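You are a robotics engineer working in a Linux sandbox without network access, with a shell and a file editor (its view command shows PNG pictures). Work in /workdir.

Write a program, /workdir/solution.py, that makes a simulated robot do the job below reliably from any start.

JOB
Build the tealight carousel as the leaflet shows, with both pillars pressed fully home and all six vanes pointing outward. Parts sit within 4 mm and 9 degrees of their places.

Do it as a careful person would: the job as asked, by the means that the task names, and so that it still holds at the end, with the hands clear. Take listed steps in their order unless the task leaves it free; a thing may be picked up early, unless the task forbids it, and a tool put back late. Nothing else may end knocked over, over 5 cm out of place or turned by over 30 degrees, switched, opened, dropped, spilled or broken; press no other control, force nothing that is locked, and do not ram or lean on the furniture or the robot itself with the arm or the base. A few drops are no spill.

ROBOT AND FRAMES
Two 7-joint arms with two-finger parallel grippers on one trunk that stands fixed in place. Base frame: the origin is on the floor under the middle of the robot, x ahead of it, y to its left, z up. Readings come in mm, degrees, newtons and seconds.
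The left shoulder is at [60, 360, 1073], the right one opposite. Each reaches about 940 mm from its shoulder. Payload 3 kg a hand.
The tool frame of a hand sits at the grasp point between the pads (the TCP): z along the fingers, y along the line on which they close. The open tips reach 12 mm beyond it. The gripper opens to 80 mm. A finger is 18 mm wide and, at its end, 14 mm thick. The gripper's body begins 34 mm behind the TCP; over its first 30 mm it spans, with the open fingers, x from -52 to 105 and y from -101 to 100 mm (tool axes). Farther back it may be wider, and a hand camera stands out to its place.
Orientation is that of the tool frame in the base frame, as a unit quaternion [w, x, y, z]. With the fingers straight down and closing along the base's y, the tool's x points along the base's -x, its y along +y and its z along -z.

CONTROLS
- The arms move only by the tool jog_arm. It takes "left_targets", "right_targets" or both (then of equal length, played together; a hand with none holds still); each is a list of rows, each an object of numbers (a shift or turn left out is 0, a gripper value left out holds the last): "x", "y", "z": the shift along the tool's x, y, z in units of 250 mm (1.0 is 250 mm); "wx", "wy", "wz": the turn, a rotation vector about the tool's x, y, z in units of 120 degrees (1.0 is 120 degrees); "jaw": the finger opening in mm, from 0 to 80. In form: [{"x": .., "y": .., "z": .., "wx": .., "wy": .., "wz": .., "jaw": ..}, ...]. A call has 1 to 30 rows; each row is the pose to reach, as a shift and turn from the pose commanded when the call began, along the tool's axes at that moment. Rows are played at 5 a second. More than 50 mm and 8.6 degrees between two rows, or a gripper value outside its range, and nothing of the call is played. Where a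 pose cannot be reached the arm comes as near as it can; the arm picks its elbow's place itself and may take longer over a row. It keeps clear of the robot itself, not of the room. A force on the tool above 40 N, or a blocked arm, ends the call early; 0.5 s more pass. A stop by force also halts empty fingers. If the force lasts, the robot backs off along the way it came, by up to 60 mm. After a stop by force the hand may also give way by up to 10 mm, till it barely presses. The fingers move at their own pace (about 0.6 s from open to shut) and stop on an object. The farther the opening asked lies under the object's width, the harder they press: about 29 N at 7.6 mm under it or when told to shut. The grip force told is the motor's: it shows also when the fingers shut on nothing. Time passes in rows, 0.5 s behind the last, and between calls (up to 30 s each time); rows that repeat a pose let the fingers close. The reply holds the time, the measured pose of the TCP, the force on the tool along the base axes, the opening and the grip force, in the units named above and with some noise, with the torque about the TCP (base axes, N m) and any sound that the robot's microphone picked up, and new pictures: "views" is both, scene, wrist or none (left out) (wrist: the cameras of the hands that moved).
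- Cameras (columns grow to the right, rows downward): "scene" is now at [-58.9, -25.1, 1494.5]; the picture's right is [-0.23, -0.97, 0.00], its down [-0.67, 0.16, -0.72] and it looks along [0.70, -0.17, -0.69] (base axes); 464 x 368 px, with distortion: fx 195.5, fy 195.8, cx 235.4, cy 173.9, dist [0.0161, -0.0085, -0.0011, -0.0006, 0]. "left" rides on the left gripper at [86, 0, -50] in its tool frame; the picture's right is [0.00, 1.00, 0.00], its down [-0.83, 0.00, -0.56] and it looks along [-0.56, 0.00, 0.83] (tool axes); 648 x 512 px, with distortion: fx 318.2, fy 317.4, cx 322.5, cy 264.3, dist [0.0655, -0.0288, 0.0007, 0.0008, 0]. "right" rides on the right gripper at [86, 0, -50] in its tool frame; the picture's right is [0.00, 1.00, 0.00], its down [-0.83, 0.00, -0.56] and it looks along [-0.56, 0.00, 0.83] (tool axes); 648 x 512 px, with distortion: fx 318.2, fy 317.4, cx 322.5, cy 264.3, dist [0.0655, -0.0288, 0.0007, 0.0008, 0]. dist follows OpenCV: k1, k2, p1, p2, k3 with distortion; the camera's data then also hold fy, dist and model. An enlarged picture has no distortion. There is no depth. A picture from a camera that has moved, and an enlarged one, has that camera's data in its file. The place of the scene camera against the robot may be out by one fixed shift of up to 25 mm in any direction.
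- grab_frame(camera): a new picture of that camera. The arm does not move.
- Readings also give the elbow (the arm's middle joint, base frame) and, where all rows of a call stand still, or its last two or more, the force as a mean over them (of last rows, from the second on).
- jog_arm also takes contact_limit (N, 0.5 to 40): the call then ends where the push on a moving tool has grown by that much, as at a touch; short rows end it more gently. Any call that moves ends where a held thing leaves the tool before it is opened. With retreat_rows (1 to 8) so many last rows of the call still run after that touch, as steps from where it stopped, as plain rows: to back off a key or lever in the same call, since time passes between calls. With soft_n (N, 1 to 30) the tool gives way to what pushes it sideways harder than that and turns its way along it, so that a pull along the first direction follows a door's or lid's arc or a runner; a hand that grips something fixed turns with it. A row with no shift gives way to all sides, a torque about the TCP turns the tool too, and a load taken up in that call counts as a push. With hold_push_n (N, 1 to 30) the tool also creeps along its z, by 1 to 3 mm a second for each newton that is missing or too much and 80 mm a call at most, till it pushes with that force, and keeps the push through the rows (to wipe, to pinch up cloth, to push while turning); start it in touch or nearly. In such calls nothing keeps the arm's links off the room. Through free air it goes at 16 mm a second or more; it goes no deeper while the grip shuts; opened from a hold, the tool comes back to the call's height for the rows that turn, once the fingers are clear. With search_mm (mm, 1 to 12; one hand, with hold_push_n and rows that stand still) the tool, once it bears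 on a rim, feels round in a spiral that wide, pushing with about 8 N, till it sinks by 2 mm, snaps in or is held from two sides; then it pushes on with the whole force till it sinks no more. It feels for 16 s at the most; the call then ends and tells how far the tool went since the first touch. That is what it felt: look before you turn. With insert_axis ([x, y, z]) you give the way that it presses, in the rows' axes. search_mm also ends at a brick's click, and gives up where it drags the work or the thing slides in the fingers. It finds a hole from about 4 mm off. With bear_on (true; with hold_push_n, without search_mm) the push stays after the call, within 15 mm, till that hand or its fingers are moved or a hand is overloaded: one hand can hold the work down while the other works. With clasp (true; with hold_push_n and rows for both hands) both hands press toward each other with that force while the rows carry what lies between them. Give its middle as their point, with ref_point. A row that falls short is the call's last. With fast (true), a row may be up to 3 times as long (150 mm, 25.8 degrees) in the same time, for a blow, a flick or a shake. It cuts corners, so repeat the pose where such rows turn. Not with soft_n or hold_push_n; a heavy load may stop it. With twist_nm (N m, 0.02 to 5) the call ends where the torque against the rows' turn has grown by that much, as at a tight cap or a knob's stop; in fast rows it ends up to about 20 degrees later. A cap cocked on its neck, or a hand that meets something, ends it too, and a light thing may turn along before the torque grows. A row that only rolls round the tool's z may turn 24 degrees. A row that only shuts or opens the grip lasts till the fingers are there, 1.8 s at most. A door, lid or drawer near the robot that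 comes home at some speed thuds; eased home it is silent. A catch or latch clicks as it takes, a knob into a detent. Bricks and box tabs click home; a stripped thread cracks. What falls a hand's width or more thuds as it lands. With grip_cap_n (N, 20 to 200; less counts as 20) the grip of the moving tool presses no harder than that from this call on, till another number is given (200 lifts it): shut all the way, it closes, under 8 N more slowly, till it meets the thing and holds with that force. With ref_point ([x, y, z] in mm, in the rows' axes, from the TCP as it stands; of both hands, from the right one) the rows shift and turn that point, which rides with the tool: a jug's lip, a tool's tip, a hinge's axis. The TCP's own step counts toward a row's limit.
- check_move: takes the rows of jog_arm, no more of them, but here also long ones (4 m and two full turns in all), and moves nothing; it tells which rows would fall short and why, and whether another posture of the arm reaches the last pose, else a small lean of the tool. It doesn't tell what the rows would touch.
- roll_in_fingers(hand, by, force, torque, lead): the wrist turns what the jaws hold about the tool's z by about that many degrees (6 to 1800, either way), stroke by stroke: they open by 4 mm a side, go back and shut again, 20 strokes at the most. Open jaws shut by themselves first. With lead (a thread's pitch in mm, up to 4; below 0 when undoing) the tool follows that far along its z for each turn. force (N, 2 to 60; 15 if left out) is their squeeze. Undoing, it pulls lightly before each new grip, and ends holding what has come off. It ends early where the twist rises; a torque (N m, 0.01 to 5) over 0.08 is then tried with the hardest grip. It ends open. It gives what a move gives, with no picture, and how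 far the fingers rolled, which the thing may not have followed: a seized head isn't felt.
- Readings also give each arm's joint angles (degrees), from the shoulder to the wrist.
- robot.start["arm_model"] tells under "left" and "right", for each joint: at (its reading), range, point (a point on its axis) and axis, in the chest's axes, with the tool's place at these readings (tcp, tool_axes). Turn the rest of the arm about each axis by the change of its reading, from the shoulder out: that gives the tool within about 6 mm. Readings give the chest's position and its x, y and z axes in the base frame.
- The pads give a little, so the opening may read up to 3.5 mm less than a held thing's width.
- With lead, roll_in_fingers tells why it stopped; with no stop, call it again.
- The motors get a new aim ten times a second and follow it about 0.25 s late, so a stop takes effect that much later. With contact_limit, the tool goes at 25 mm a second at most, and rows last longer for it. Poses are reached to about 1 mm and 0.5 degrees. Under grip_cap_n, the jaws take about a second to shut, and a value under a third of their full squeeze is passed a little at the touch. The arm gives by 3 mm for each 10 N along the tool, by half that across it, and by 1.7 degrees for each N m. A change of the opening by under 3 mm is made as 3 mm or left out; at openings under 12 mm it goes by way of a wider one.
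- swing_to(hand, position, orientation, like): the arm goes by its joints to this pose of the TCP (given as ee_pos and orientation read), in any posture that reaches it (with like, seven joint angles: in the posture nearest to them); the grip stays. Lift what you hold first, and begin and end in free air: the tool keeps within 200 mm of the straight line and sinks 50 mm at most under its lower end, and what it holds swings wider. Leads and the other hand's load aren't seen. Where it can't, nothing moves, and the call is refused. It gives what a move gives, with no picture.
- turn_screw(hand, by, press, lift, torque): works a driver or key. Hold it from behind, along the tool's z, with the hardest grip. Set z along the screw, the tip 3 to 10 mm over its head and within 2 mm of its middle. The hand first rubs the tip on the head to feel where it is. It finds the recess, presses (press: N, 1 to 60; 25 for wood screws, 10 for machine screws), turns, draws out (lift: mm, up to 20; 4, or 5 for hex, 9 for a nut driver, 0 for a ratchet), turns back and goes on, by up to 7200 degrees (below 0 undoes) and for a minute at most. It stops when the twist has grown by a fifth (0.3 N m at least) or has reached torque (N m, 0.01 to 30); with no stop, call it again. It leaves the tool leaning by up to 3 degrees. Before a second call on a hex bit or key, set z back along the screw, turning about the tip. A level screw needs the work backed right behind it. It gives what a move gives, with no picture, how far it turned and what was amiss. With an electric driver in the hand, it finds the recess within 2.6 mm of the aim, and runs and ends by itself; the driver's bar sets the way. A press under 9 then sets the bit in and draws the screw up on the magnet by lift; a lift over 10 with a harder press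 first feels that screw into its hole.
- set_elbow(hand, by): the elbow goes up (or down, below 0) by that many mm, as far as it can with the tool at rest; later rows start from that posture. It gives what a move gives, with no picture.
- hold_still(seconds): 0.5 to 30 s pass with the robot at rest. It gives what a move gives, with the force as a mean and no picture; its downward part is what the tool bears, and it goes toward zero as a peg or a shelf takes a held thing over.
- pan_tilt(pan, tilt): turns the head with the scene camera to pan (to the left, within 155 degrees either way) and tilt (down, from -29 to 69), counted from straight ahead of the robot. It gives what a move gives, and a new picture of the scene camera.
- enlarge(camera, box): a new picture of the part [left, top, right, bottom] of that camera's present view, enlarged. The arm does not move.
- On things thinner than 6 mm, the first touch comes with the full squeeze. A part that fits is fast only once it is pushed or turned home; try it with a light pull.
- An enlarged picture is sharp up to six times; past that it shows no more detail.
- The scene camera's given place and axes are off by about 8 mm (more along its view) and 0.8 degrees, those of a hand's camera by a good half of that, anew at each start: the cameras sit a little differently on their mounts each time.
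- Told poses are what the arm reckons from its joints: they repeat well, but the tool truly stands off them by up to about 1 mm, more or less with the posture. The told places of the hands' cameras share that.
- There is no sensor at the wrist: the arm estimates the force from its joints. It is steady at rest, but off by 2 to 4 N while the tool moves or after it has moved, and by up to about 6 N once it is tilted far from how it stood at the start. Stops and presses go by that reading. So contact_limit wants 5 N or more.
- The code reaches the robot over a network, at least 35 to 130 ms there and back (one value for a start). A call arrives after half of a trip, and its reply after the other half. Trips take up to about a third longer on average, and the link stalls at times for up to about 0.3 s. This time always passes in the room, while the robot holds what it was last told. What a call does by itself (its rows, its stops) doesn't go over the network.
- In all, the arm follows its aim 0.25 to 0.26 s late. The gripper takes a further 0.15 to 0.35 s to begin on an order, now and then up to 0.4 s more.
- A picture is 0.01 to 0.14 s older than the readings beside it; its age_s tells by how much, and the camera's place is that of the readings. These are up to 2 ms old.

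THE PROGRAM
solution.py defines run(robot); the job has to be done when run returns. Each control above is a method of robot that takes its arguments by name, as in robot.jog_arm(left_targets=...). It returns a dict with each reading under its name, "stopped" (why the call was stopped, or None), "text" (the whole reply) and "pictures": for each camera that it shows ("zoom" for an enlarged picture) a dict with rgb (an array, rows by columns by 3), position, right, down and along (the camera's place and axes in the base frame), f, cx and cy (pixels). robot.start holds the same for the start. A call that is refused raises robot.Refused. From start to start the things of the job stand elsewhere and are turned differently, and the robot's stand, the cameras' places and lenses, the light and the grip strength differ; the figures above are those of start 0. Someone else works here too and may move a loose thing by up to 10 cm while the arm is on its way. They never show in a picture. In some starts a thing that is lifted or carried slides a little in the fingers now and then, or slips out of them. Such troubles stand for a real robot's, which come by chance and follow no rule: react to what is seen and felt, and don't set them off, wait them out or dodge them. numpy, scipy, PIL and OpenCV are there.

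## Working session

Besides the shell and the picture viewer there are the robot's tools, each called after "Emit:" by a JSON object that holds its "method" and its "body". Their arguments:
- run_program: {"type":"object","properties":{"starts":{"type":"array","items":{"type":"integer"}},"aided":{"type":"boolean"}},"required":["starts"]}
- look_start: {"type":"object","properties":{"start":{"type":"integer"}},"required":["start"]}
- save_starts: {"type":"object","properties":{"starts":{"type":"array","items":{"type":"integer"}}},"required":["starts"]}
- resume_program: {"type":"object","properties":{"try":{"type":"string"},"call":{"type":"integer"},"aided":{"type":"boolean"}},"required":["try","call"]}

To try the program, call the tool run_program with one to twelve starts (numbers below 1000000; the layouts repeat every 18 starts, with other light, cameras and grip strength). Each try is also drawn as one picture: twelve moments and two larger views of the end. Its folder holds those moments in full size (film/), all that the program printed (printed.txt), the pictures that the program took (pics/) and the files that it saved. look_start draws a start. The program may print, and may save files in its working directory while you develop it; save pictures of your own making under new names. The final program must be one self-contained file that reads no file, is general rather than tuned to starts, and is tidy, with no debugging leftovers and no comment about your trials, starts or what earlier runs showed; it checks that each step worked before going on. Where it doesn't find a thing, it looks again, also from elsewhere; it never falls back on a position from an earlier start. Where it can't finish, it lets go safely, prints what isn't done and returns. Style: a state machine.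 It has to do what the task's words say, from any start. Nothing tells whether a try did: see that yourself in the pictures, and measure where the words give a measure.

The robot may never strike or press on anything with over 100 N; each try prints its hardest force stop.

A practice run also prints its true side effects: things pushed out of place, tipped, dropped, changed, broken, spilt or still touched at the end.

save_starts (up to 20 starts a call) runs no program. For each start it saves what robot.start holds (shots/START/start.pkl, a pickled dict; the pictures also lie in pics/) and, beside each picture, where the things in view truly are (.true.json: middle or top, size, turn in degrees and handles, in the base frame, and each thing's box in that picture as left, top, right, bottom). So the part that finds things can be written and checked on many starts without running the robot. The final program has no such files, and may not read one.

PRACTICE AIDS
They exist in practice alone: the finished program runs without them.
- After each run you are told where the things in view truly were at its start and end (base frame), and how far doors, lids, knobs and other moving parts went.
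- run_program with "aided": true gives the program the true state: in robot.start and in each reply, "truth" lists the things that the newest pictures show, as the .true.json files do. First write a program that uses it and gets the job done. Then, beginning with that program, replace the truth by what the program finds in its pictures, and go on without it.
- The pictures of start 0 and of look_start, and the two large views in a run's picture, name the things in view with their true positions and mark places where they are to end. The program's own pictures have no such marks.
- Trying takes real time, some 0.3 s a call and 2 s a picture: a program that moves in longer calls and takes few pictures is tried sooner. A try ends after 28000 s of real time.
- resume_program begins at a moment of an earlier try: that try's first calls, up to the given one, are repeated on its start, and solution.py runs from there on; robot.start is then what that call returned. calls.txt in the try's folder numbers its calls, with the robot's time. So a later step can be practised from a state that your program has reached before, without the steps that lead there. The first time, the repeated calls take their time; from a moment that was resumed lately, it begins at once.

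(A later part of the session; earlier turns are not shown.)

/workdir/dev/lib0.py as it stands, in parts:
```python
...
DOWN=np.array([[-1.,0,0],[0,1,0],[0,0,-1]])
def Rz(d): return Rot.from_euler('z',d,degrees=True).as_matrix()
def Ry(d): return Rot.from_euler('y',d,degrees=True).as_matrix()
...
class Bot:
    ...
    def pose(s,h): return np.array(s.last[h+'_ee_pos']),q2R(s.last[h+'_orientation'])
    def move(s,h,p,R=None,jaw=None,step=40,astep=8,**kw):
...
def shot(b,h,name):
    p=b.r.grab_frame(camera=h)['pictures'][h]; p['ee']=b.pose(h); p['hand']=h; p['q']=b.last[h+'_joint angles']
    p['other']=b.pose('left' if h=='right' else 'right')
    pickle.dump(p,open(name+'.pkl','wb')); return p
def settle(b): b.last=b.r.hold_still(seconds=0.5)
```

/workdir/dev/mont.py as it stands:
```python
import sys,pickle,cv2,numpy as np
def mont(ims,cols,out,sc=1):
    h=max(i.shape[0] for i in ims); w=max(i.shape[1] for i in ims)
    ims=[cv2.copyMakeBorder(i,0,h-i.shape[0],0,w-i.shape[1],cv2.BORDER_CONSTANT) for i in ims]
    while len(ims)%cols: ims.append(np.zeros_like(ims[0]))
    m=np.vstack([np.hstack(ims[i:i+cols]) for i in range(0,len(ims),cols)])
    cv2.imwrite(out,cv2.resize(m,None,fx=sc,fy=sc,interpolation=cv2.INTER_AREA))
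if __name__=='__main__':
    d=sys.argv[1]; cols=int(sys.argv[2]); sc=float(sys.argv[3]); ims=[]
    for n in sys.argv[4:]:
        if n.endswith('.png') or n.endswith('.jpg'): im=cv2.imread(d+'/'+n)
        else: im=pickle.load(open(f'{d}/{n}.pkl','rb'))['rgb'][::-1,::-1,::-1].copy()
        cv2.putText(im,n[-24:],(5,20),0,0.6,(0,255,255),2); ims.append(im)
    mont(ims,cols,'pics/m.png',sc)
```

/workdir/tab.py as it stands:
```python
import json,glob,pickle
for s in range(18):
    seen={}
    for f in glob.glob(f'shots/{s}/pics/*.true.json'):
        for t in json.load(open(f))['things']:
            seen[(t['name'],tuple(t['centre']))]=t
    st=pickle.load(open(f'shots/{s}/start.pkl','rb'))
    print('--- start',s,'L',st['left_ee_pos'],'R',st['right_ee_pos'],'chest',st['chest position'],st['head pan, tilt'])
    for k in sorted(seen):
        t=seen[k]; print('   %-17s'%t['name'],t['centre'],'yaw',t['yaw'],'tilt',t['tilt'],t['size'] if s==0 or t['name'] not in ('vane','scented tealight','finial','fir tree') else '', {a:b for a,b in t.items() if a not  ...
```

Emit:
{"method": "run_program", "body": {"starts": [0]}}

```text
start 0: the program ran to its end; ended at 72 s after 73 calls; force stops 0; side effects: none; picture: runs/005_start0/film.png
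truly, at the start (base frame, mm): carousel base middle [802.0, -254.0, 755.0], turned -94.0 degrees; scented tealight middle [701.0, 109.0, 748.0], turned 33.0 degrees; scented tealight middle [748.0, 41.0, 748.0], turned 115.0 degrees; scented tealight middle [675.0, -94.0, 748.0], turned 69.0 degrees; scented tealight middle [593.0, -102.0, 748.0], turned 77.0 degrees; finial middle [647.0, -279.0, 753.0], turned 134.0 degrees; fir tree middle [688.0, 31.0, 772.0], turned -124.0 degrees; finial middle [659.0, -461.0, 753.0], turned 107.0 degrees; fir tree middle [854.0, 57.0, 772.0], turned 159.0 degrees; turntable middle [873.0, -137.0, 833.0], turned -87.0 degrees; cross beam middle [600.0, -245.0, 745.0], turned -90.0 degrees; rotor hub middle [615.0, 105.0, 760.0], turned -40.0 degrees; vane middle [648.0, -203.0, 750.0], turned 65.0 degrees; vane middle [724.0, -570.0, 750.0], turned -18.0 degrees; vane middle [724.0, -454.0, 764.0], turned -90.0 degrees; vane middle [776.0, -454.0, 764.0], turned -90.0 degrees
truly, at the end (base frame, mm): carousel base middle [802.0, -254.0, 755.0], turned -94.0 degrees; scented tealight middle [701.0, 109.0, 748.0], turned 33.0 degrees; scented tealight middle [748.0, 41.0, 748.0], turned 115.0 degrees; scented tealight middle [675.0, -94.0, 748.0], turned 69.0 degrees; scented tealight middle [593.0, -102.0, 748.0], turned 77.0 degrees; finial middle [647.0, -279.0, 753.0], turned 134.0 degrees; fir tree middle [688.0, 31.0, 772.0], turned -124.0 degrees; finial middle [659.0, -461.0, 753.0], turned 107.0 degrees; fir tree middle [854.0, 57.0, 772.0], turned 159.0 degrees; turntable middle [873.0, -137.0, 833.0], turned -87.0 degrees; cross beam middle [600.0, -245.0, 745.0], turned -90.0 degrees; rotor hub middle [615.0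, 105.0, 760.0], turned -40.0 degrees; vane middle [648.0, -203.0, 750.0], turned 65.0 degrees; vane middle [724.0, -570.0, 750.0], turned -18.0 degrees; vane middle [724.0, -454.0, 764.0], turned -90.0 degrees; vane middle [776.0, -454.0, 764.0], turned -90.0 degrees
80.0
80.0
80.0
0.0
30.0
0.0
30.0
30.0
```

```bash
cd /workdir; cat > dev/e4.py <<'E'
def run(robot):
    b=Bot(robot)
    p,R=b.pose('left'); b.move('left',[p[0],p[1],1080],DOWN); b.move('left',[520,330,1080],DOWN)
    p,R=b.pose('right'); b.move('right',[p[0],p[1],1060],DOWN)
    i=0
    for P,yaw,tilt in [((640,-500,1040),0,0),((640,-300,1040),0,0),((640,-100,1040),0,0),((770,-230,1050),90,0),((760,-400,1050),-90,0)]:
        b.move('right',P,Ry(-tilt)@Rz(yaw)@DOWN); settle(b); shot(b,'right','s%d'%i); i+=1
    b.move('right',[500,-400,1060],DOWN)
    for P,yaw,tilt in [((640,180,1040),0,0),((640,0,1040),0,0),((760,100,1050),-90,0),((800,130,1050),-180,15)]:
        b.move('left',P,Ry(-tilt)@Rz(yaw)@DOWN); settle(b); shot(b,'left','s%d'%i); i+=1
E
cat dev/lib0.py dev/e4.py > solution.py
```

```text
(no output)
```

Emit:
{"method": "run_program", "body": {"starts": [0,1,2,3,4,5,6,7,8]}}

```text
start 0: the program ran to its end; ended at 44 s after 31 calls; force stops 0; side effects: none; picture: runs/006_start0/film.png
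truly, at the start (base frame, mm): carousel base middle [802.0, -254.0, 755.0], turned -94.0 degrees; scented tealight middle [701.0, 109.0, 748.0], turned 33.0 degrees; scented tealight middle [748.0, 41.0, 748.0], turned 115.0 degrees; scented tealight middle [675.0, -94.0, 748.0], turned 69.0 degrees; scented tealight middle [593.0, -102.0, 748.0], turned 77.0 degrees; finial middle [647.0, -279.0, 753.0], turned 134.0 degrees; fir tree middle [688.0, 31.0, 772.0], turned -124.0 degrees; finial middle [659.0, -461.0, 753.0], turned 107.0 degrees; fir tree middle [854.0, 57.0, 772.0], turned 159.0 degrees; turntable middle [873.0, -137.0, 833.0], turned -87.0 degrees; cross beam middle [600.0, -245.0, 745.0], turned -90.0 degrees; rotor hub middle [615.0, 105.0, 760.0], turned -40.0 degrees; vane middle [648.0, -203.0, 750.0], turned 65.0 degrees; vane middle [724.0, -570.0, 750.0], turned -18.0 degrees; vane middle [724.0, -454.0, 764.0], turned -90.0 degrees; vane middle [776.0, -454.0, 764.0], turned -90.0 degrees
truly, at the end (base frame, mm): carousel base middle [802.0, -254.0, 755.0], turned -94.0 degrees; scented tealight middle [701.0, 109.0, 748.0], turned 33.0 degrees; scented tealight middle [748.0, 41.0, 748.0], turned 115.0 degrees; scented tealight middle [675.0, -94.0, 748.0], turned 69.0 degrees; scented tealight middle [593.0, -102.0, 748.0], turned 77.0 degrees; finial middle [647.0, -279.0, 753.0], turned 134.0 degrees; fir tree middle [688.0, 31.0, 772.0], turned -124.0 degrees; finial middle [659.0, -461.0, 753.0], turned 107.0 degrees; fir tree middle [854.0, 57.0, 772.0], turned 159.0 degrees; turntable middle [873.0, -137.0, 833.0], turned -87.0 degrees; cross beam middle [600.0, -245.0, 745.0], turned -90.0 degrees; rotor hub middle [615.0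, 105.0, 760.0], turned -40.0 degrees; vane middle [648.0, -203.0, 750.0], turned 65.0 degrees; vane middle [724.0, -570.0, 750.0], turned -18.0 degrees; vane middle [724.0, -454.0, 764.0], turned -90.0 degrees; vane middle [776.0, -454.0, 764.0], turned -90.0 degrees
move left [ 640.  180. 1040.] err [0.3 2.  0.3] 0.5 None

start 1: the program ran to its end; ended at 40 s after 31 calls; force stops 0; side effects: none; picture: runs/006_start1/film.png
truly, at the start (base frame, mm): carousel base middle [816.0, -241.0, 755.0], turned -92.0 degrees; scented tealight middle [605.0, -87.0, 748.0], turned -11.0 degrees; scented tealight middle [594.0, 126.0, 748.0], turned 168.0 degrees; scented tealight middle [895.0, -98.0, 748.0], turned -179.0 degrees; scented tealight middle [656.0, -326.0, 748.0], turned -99.0 degrees; finial middle [676.0, -194.0, 753.0], turned 128.0 degrees; fir tree middle [715.0, -101.0, 772.0], turned -178.0 degrees; finial middle [728.0, -371.0, 753.0], turned -12.0 degrees; fir tree middle [787.0, 105.0, 772.0], turned 104.0 degrees; turntable middle [851.0, 61.0, 833.0], turned 45.0 degrees; cross beam middle [590.0, -228.0, 745.0], turned -96.0 degrees; rotor hub middle [678.0, 43.0, 760.0], turned 94.0 degrees; vane middle [572.0, -453.0, 746.0], turned -104.0 degrees; vane middle [672.0, -453.0, 764.0], turned -90.0 degrees; vane middle [724.0, -453.0, 764.0], turned -90.0 degrees; vane middle [776.0, -453.0, 764.0], turned -90.0 degrees
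truly, at the end (base frame, mm): carousel base middle [816.0, -241.0, 755.0], turned -92.0 degrees; scented tealight middle [605.0, -87.0, 748.0], turned -11.0 degrees; scented tealight middle [594.0, 126.0, 748.0], turned 168.0 degrees; scented tealight middle [895.0, -98.0, 748.0], turned -179.0 degrees; scented tealight middle [656.0, -326.0, 748.0], turned -99.0 degrees; finial middle [676.0, -194.0, 753.0], turned 128.0 degrees; fir tree middle [715.0, -101.0, 772.0], turned -178.0 degrees; finial middle [728.0, -371.0, 753.0], turned -12.0 degrees; fir tree middle [787.0, 105.0, 772.0], turned 104.0 degrees; turntable middle [851.0, 61.0, 833.0], turned 45.0 degrees; cross beam middle [590.0, -228.0, 745.0], turned -96.0 degrees; rotor hub middle [678.0, 43.0, 760.0], turned 94.0 degrees; vane middle [572.0, -453.0, 746.0], turned -104.0 degrees; vane middle [672.0, -453.0, 764.0], turned -90.0 degrees; vane middle [724.0, -453.0, 764.0], turned -90.0 degrees; vane middle [776.0, -453.0, 764.0], turned -90.0 degrees

start 2: the program ran to its end; ended at 40 s after 31 calls; force stops 0; side effects: none; picture: runs/006_start2/film.png
truly, at the start (base frame, mm): carousel base middle [818.0, -261.0, 755.0], turned 83.0 degrees; scented tealight middle [648.0, -100.0, 748.0], turned 48.0 degrees; scented tealight middle [705.0, 44.0, 748.0], turned -167.0 degrees; scented tealight middle [637.0, 114.0, 748.0], turned -112.0 degrees; scented tealight middle [573.0, -88.0, 748.0], turned 51.0 degrees; finial middle [658.0, -348.0, 753.0], turned 1.0 degrees; fir tree middle [775.0, -93.0, 772.0], turned -16.0 degrees; finial middle [563.0, -227.0, 753.0], turned -26.0 degrees; fir tree middle [841.0, 38.0, 772.0], turned -147.0 degrees; turntable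 middle [863.0, -131.0, 833.0], turned -169.0 degrees; cross beam middle [616.0, -236.0, 745.0], turned -99.0 degrees; rotor hub middle [621.0, 7.0, 760.0], turned -87.0 degrees; vane middle [581.0, -344.0, 750.0], turned 62.0 degrees; vane middle [672.0, -453.0, 764.0], turned -90.0 degrees; vane middle [724.0, -453.0, 764.0], turned -90.0 degrees; vane middle [776.0, -453.0, 764.0], turned -90.0 degrees
truly, at the end (base frame, mm): carousel base middle [818.0, -261.0, 755.0], turned 83.0 degrees; scented tealight middle [648.0, -100.0, 748.0], turned 48.0 degrees; scented tealight middle [705.0, 44.0, 748.0], turned -167.0 degrees; scented tealight middle [637.0, 114.0, 748.0], turned -112.0 degrees; scented tealight middle [573.0, -88.0, 748.0], turned 51.0 degrees; finial middle [658.0, -348.0, 753.0], turned 1.0 degrees; fir tree middle [775.0, -93.0, 772.0], turned -16.0 degrees; finial middle [563.0, -227.0, 753.0], turned -26.0 degrees; fir tree middle [841.0, 38.0, 772.0], turned -147.0 degrees; turntable middle [863.0, -131.0, 833.0], turned -169.0 degrees; cross beam middle [616.0, -236.0, 745.0], turned -99.0 degrees; rotor hub middle [621.0, 7.0, 760.0], turned -87.0 degrees; vane middle [581.0, -344.0, 750.0], turned 62.0 degrees; vane middle [672.0, -453.0, 764.0], turned -90.0 degrees; vane middle [724.0, -453.0, 764.0], turned -90.0 degrees; vane middle [776.0, -453.0, 764.0], turned -90.0 degrees

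start 3: the program ran to its end; ended at 40 s after 31 calls; force stops 0; side effects: none; picture: runs/006_start3/film.png
truly, at the start (base frame, mm): carousel base middle [818.0, -257.0, 755.0], turned -86.0 degrees; scented tealight middle [598.0, -118.0, 748.0], turned -86.0 degrees; scented tealight middle [720.0, -113.0, 748.0], turned 5.0 degrees; scented tealight middle [864.0, -107.0, 748.0], turned -105.0 degrees; scented tealight middle [674.0, -202.0, 748.0], turned -94.0 degrees; finial middle [620.0, -377.0, 753.0], turned -106.0 degrees; fir tree middle [740.0, 95.0, 772.0], turned 40.0 degrees; finial middle [683.0, -258.0, 753.0], turned 0.0 degrees; fir tree middle [667.0, 81.0, 772.0], turned -179.0 degrees; turntable middle [843.0, 65.0, 833.0], turned 92.0 degrees; cross beam middle [603.0, -247.0, 745.0], turned -96.0 degrees; rotor hub middle [617.0, -20.0, 760.0], turned -118.0 degrees; vane middle [621.0, -560.0, 750.0], turned -79.0 degrees; vane middle [727.0, -563.0, 750.0], turned -20.0 degrees; vane middle [724.0, -453.0, 764.0], turned -90.0 degrees; vane middle [776.0, -453.0, 764.0], turned -90.0 degrees
truly, at the end (base frame, mm): carousel base middle [818.0, -257.0, 755.0], turned -86.0 degrees; scented tealight middle [598.0, -118.0, 748.0], turned -86.0 degrees; scented tealight middle [720.0, -113.0, 748.0], turned 5.0 degrees; scented tealight middle [864.0, -107.0, 748.0], turned -105.0 degrees; scented tealight middle [674.0, -202.0, 748.0], turned -94.0 degrees; finial middle [620.0, -377.0, 753.0], turned -106.0 degrees; fir tree middle [740.0, 95.0, 772.0], turned 40.0 degrees; finial middle [683.0, -258.0, 753.0], turned 0.0 degrees; fir tree middle [667.0, 81.0, 772.0], turned -179.0 degrees; turntable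 middle [843.0, 65.0, 833.0], turned 92.0 degrees; cross beam middle [603.0, -247.0, 745.0], turned -96.0 degrees; rotor hub middle [617.0, -20.0, 760.0], turned -118.0 degrees; vane middle [621.0, -560.0, 750.0], turned -79.0 degrees; vane middle [727.0, -563.0, 750.0], turned -20.0 degrees; vane middle [724.0, -453.0, 764.0], turned -90.0 degrees; vane middle [776.0, -453.0, 764.0], turned -90.0 degrees

start 4: the program ran to its end; ended at 40 s after 31 calls; force stops 0; side effects: none; picture: runs/006_start4/film.png
truly, at the start (base frame, mm): carousel base middle [813.0, -252.0, 755.0], turned -97.0 degrees; scented tealight middle [604.0, -128.0, 748.0], turned 100.0 degrees; scented tealight middle [683.0, -104.0, 748.0], turned -80.0 degrees; scented tealight middle [741.0, -100.0, 748.0], turned -93.0 degrees; scented tealight middle [665.0, -170.0, 748.0], turned -83.0 degrees; finial middle [564.0, 42.0, 753.0], turned 144.0 degrees; fir tree middle [886.0, 60.0, 772.0], turned 138.0 degrees; finial middle [667.0, -306.0, 753.0], turned 83.0 degrees; fir tree middle [632.0, -1.0, 772.0], turned 64.0 degrees; turntable middle [841.0, -111.0, 833.0], turned -154.0 degrees; cross beam middle [604.0, -257.0, 745.0], turned -94.0 degrees; rotor hub middle [633.0, 65.0, 760.0], turned 89.0 degrees; vane middle [620.0, -453.0, 764.0], turned -90.0 degrees; vane middle [573.0, -211.0, 745.0], turned 34.0 degrees; vane middle [760.0, -525.0, 750.0], turned -88.0 degrees; vane middle [621.0, -567.0, 750.0], turned -4.0 degrees
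truly, at the end (base frame, mm): carousel base middle [813.0, -252.0, 755.0], turned -97.0 degrees; scented tealight middle [604.0, -128.0, 748.0], turned 100.0 degrees; scented tealight middle [683.0, -104.0, 748.0], turned -80.0 degrees; scented tealight middle [741.0, -100.0, 748.0], turned -93.0 degrees; scented tealight middle [665.0, -170.0, 748.0], turned -83.0 degrees; finial middle [564.0, 42.0, 753.0], turned 144.0 degrees; fir tree middle [886.0, 60.0, 772.0], turned 138.0 degrees; finial middle [667.0, -306.0, 753.0], turned 83.0 degrees; fir tree middle [632.0, -1.0, 772.0], turned 64.0 degrees; turntable middle [841.0, -111.0, 833.0], turned -154.0 degrees; cross beam middle [604.0, -257.0, 745.0], turned -94.0 degrees; rotor hub middle [633.0, 65.0, 760.0], turned 89.0 degrees; vane middle [620.0, -453.0, 764.0], turned -90.0 degrees; vane middle [573.0, -211.0, 745.0], turned 34.0 degrees; vane middle [760.0, -525.0, 750.0], turned -88.0 degrees; vane middle [621.0, -567.0, 750.0], turned -4.0 degrees

start 5: the program ran to its end; ended at 43 s after 31 calls; force stops 0; side effects: none; picture: runs/006_start5/film.png
truly, at the start (base frame, mm): carousel base middle [817.0, -201.0, 755.0], turned -88.0 degrees; scented tealight middle [741.0, -37.0, 748.0], turned -118.0 degrees; scented tealight middle [855.0, -63.0, 748.0], turned 6.0 degrees; scented tealight middle [857.0, 133.0, 748.0], turned -86.0 degrees; scented tealight middle [768.0, 145.0, 748.0], turned -15.0 degrees; finial middle [643.0, -253.0, 753.0], turned 122.0 degrees; fir tree middle [564.0, 96.0, 772.0], turned -112.0 degrees; finial middle [651.0, -69.0, 753.0], turned 33.0 degrees; fir tree middle [596.0, 13.0, 772.0], turned -79.0 degrees; turntable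 middle [865.0, 25.0, 848.0], turned -90.0 degrees; cross beam middle [594.0, -135.0, 745.0], turned -101.0 degrees; rotor hub middle [645.0, 136.0, 760.0], turned 130.0 degrees; vane middle [656.0, -495.0, 750.0], turned 50.0 degrees; vane middle [631.0, -296.0, 750.0], turned 166.0 degrees; vane middle [619.0, -201.0, 750.0], turned 179.0 degrees; vane middle [776.0, -403.0, 764.0], turned -90.0 degrees
truly, at the end (base frame, mm): carousel base middle [817.0, -201.0, 755.0], turned -88.0 degrees; scented tealight middle [741.0, -37.0, 748.0], turned -118.0 degrees; scented tealight middle [855.0, -63.0, 748.0], turned 6.0 degrees; scented tealight middle [857.0, 133.0, 748.0], turned -86.0 degrees; scented tealight middle [768.0, 145.0, 748.0], turned -15.0 degrees; finial middle [643.0, -253.0, 753.0], turned 122.0 degrees; fir tree middle [564.0, 96.0, 772.0], turned -112.0 degrees; finial middle [651.0, -69.0, 753.0], turned 33.0 degrees; fir tree middle [596.0, 13.0, 772.0], turned -79.0 degrees; turntable middle [865.0, 25.0, 848.0], turned -90.0 degrees; cross beam middle [594.0, -135.0, 745.0], turned -101.0 degrees; rotor hub middle [645.0, 136.0, 760.0], turned 130.0 degrees; vane middle [656.0, -495.0, 750.0], turned 50.0 degrees; vane middle [631.0, -296.0, 750.0], turned 166.0 degrees; vane middle [619.0, -201.0, 750.0], turned 179.0 degrees; vane middle [776.0, -403.0, 764.0], turned -90.0 degrees
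move right [ 760. -400. 1050.] err [ 0.6 54.2 -3.5] 36.8 stopped in row 19 (right hand): the arm was blocked; the commanded pose is now the measured one
move right [ 500. -400. 1060.] err [254.5  71.7 -13.7] 123.9 stopped in row 2 (right hand): the arm was blocked; the commanded pose is now the measured one

start 6: the program ran to its end; ended at 43 s after 31 calls; force stops 0; side effects: none; picture: runs/006_start6/film.png
truly, at the start (base frame, mm): carousel base middle [811.0, -263.0, 755.0], turned -91.0 degrees; scented tealight middle [668.0, -266.0, 748.0], turned -57.0 degrees; scented tealight middle [599.0, 112.0, 748.0], turned 157.0 degrees; scented tealight middle [646.0, -79.0, 748.0], turned -17.0 degrees; scented tealight middle [649.0, -195.0, 748.0], turned -76.0 degrees; finial middle [737.0, -104.0, 753.0], turned -166.0 degrees; fir tree middle [909.0, 101.0, 772.0], turned 63.0 degrees; finial middle [562.0, -49.0, 753.0], turned 53.0 degrees; fir tree middle [748.0, 69.0, 772.0], turned 39.0 degrees; turntable middle [859.0, -107.0, 833.0], turned 131.0 degrees; cross beam middle [595.0, -241.0, 745.0], turned -88.0 degrees; rotor hub middle [612.0, 34.0, 760.0], turned -174.0 degrees; vane middle [620.0, -454.0, 764.0], turned -90.0 degrees; vane middle [671.0, -509.0, 750.0], turned -103.0 degrees; vane middle [724.0, -454.0, 764.0], turned -90.0 degrees; vane middle [636.0, -367.0, 750.0], turned -30.0 degrees
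truly, at the end (base frame, mm): carousel base middle [811.0, -263.0, 755.0], turned -91.0 degrees; scented tealight middle [668.0, -266.0, 748.0], turned -57.0 degrees; scented tealight middle [599.0, 112.0, 748.0], turned 157.0 degrees; scented tealight middle [646.0, -79.0, 748.0], turned -17.0 degrees; scented tealight middle [649.0, -195.0, 748.0], turned -76.0 degrees; finial middle [737.0, -104.0, 753.0], turned -166.0 degrees; fir tree middle [909.0, 101.0, 772.0], turned 63.0 degrees; finial middle [562.0, -49.0, 753.0], turned 53.0 degrees; fir tree middle [748.0, 69.0, 772.0], turned 39.0 degrees; turntable middle [859.0, -107.0, 833.0], turned 131.0 degrees; cross beam middle [595.0, -241.0, 745.0], turned -88.0 degrees; rotor hub middle [612.0, 34.0, 760.0], turned -174.0 degrees; vane middle [620.0, -454.0, 764.0], turned -90.0 degrees; vane middle [671.0, -509.0, 750.0], turned -103.0 degrees; vane middle [724.0, -454.0, 764.0], turned -90.0 degrees; vane middle [636.0, -367.0, 750.0], turned -30.0 degrees
move right [ 500. -400. 1060.] err [1.  1.8 0. ] 0.5 None

start 7: the program ran to its end; ended at 42 s after 31 calls; force stops 0; side effects: none; picture: runs/006_start7/film.png
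truly, at the start (base frame, mm): carousel base middle [814.0, -245.0, 755.0], turned -90.0 degrees; scented tealight middle [761.0, -99.0, 748.0], turned -173.0 degrees; scented tealight middle [645.0, -286.0, 748.0], turned 131.0 degrees; scented tealight middle [818.0, 60.0, 748.0], turned -51.0 degrees; scented tealight middle [669.0, -102.0, 748.0], turned -79.0 degrees; finial middle [637.0, -607.0, 753.0], turned 48.0 degrees; fir tree middle [627.0, 123.0, 772.0], turned -30.0 degrees; finial middle [631.0, -362.0, 753.0], turned 157.0 degrees; fir tree middle [716.0, 50.0, 772.0], turned 122.0 degrees; turntable middle [865.0, -25.0, 848.0], turned -90.0 degrees; cross beam middle [580.0, -223.0, 745.0], turned -87.0 degrees; rotor hub middle [609.0, -12.0, 760.0], turned -111.0 degrees; vane middle [620.0, -453.0, 764.0], turned -90.0 degrees; vane middle [672.0, -453.0, 764.0], turned -90.0 degrees; vane middle [724.0, -453.0, 764.0], turned -90.0 degrees; vane middle [774.0, -522.0, 750.0], turned -109.0 degrees
truly, at the end (base frame, mm): carousel base middle [814.0, -245.0, 755.0], turned -90.0 degrees; scented tealight middle [761.0, -99.0, 748.0], turned -173.0 degrees; scented tealight middle [645.0, -286.0, 748.0], turned 131.0 degrees; scented tealight middle [818.0, 60.0, 748.0], turned -51.0 degrees; scented tealight middle [669.0, -102.0, 748.0], turned -79.0 degrees; finial middle [637.0, -607.0, 753.0], turned 48.0 degrees; fir tree middle [627.0, 123.0, 772.0], turned -30.0 degrees; finial middle [631.0, -362.0, 753.0], turned 157.0 degrees; fir tree middle [716.0, 50.0, 772.0], turned 122.0 degrees; turntable middle [865.0, -25.0, 848.0], turned -90.0 degrees; cross beam middle [580.0, -223.0, 745.0], turned -87.0 degrees; rotor hub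 middle [609.0, -12.0, 760.0], turned -111.0 degrees; vane middle [620.0, -453.0, 764.0], turned -90.0 degrees; vane middle [672.0, -453.0, 764.0], turned -90.0 degrees; vane middle [724.0, -453.0, 764.0], turned -90.0 degrees; vane middle [774.0, -522.0, 750.0], turned -109.0 degrees
move left [ 640.  180. 1040.] err [-0.7  1.9  0.1] 0.0 None

start 8: the program ran to its end; ended at 41 s after 31 calls; force stops 0; side effects: none; picture: runs/006_start8/film.png
truly, at the start (base frame, mm): carousel base middle [822.0, -254.0, 755.0], turned -92.0 degrees; scented tealight middle [672.0, -302.0, 748.0], turned 174.0 degrees; scented tealight middle [679.0, 78.0, 748.0], turned 25.0 degrees; scented tealight middle [747.0, -105.0, 748.0], turned -122.0 degrees; scented tealight middle [657.0, -201.0, 748.0], turned -90.0 degrees; finial middle [635.0, -106.0, 753.0], turned 0.0 degrees; fir tree middle [785.0, 49.0, 772.0], turned 72.0 degrees; finial middle [735.0, 60.0, 753.0], turned 74.0 degrees; fir tree middle [583.0, 98.0, 772.0], turned -3.0 degrees; turntable middle [865.0, -25.0, 848.0], turned -90.0 degrees; cross beam middle [573.0, -239.0, 745.0], turned 91.0 degrees; rotor hub middle [623.0, -9.0, 760.0], turned -100.0 degrees; vane middle [582.0, -455.0, 757.0], turned 38.0 degrees; vane middle [672.0, -453.0, 764.0], turned -90.0 degrees; vane middle [599.0, -196.0, 746.0], turned 80.0 degrees; vane middle [776.0, -453.0, 764.0], turned -90.0 degrees
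truly, at the end (base frame, mm): carousel base middle [822.0, -254.0, 755.0], turned -92.0 degrees; scented tealight middle [672.0, -302.0, 748.0], turned 174.0 degrees; scented tealight middle [679.0, 78.0, 748.0], turned 25.0 degrees; scented tealight middle [747.0, -105.0, 748.0], turned -122.0 degrees; scented tealight middle [657.0, -201.0, 748.0], turned -90.0 degrees; finial middle [635.0, -106.0, 753.0], turned 0.0 degrees; fir tree middle [785.0, 49.0, 772.0], turned 72.0 degrees; finial middle [735.0, 60.0, 753.0], turned 74.0 degrees; fir tree middle [583.0, 98.0, 772.0], turned -3.0 degrees; turntable middle [865.0, -25.0, 848.0], turned -90.0 degrees; cross beam middle [573.0, -239.0, 745.0], turned 91.0 degrees; rotor hub middle [623.0, -9.0, 760.0], turned -100.0 degrees; vane middle [582.0, -455.0, 757.0], turned 38.0 degrees; vane middle [672.0, -453.0, 764.0], turned -90.0 degrees; vane middle [599.0, -196.0, 746.0], turned 80.0 degrees; vane middle [776.0, -453.0, 764.0], turned -90.0 degrees
```

```bash
cd /workdir; python3 -c "
import pickle
for s in (4,5): print([pickle.load(open(f'runs/006_start{s}/s{i}.pkl','rb'))['q'] for i in (3,4)])"
sed -i 's/((770,-230,1050),90,0),((760,-400,1050),-90,0)/((770,-230,1050),88,0),((760,-400,1050),-88,0)/' dev/e4.py; cat dev/lib0.py dev/e4.py > solution.py
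```

```text
[[-1.7, 34.7, 17.2, 73.1, -10.2, 73.8, -74.5], [6.2, 29.3, -12.4, 81.1, 6.8, 70.3, 82.9]]
[[-4.1, 35.1, 20.7, 73.4, -12.3, 73.7, -73.5], [-44.3, 51.7, 71.2, 78.5, -48.7, 83.2, -208.3]]
```

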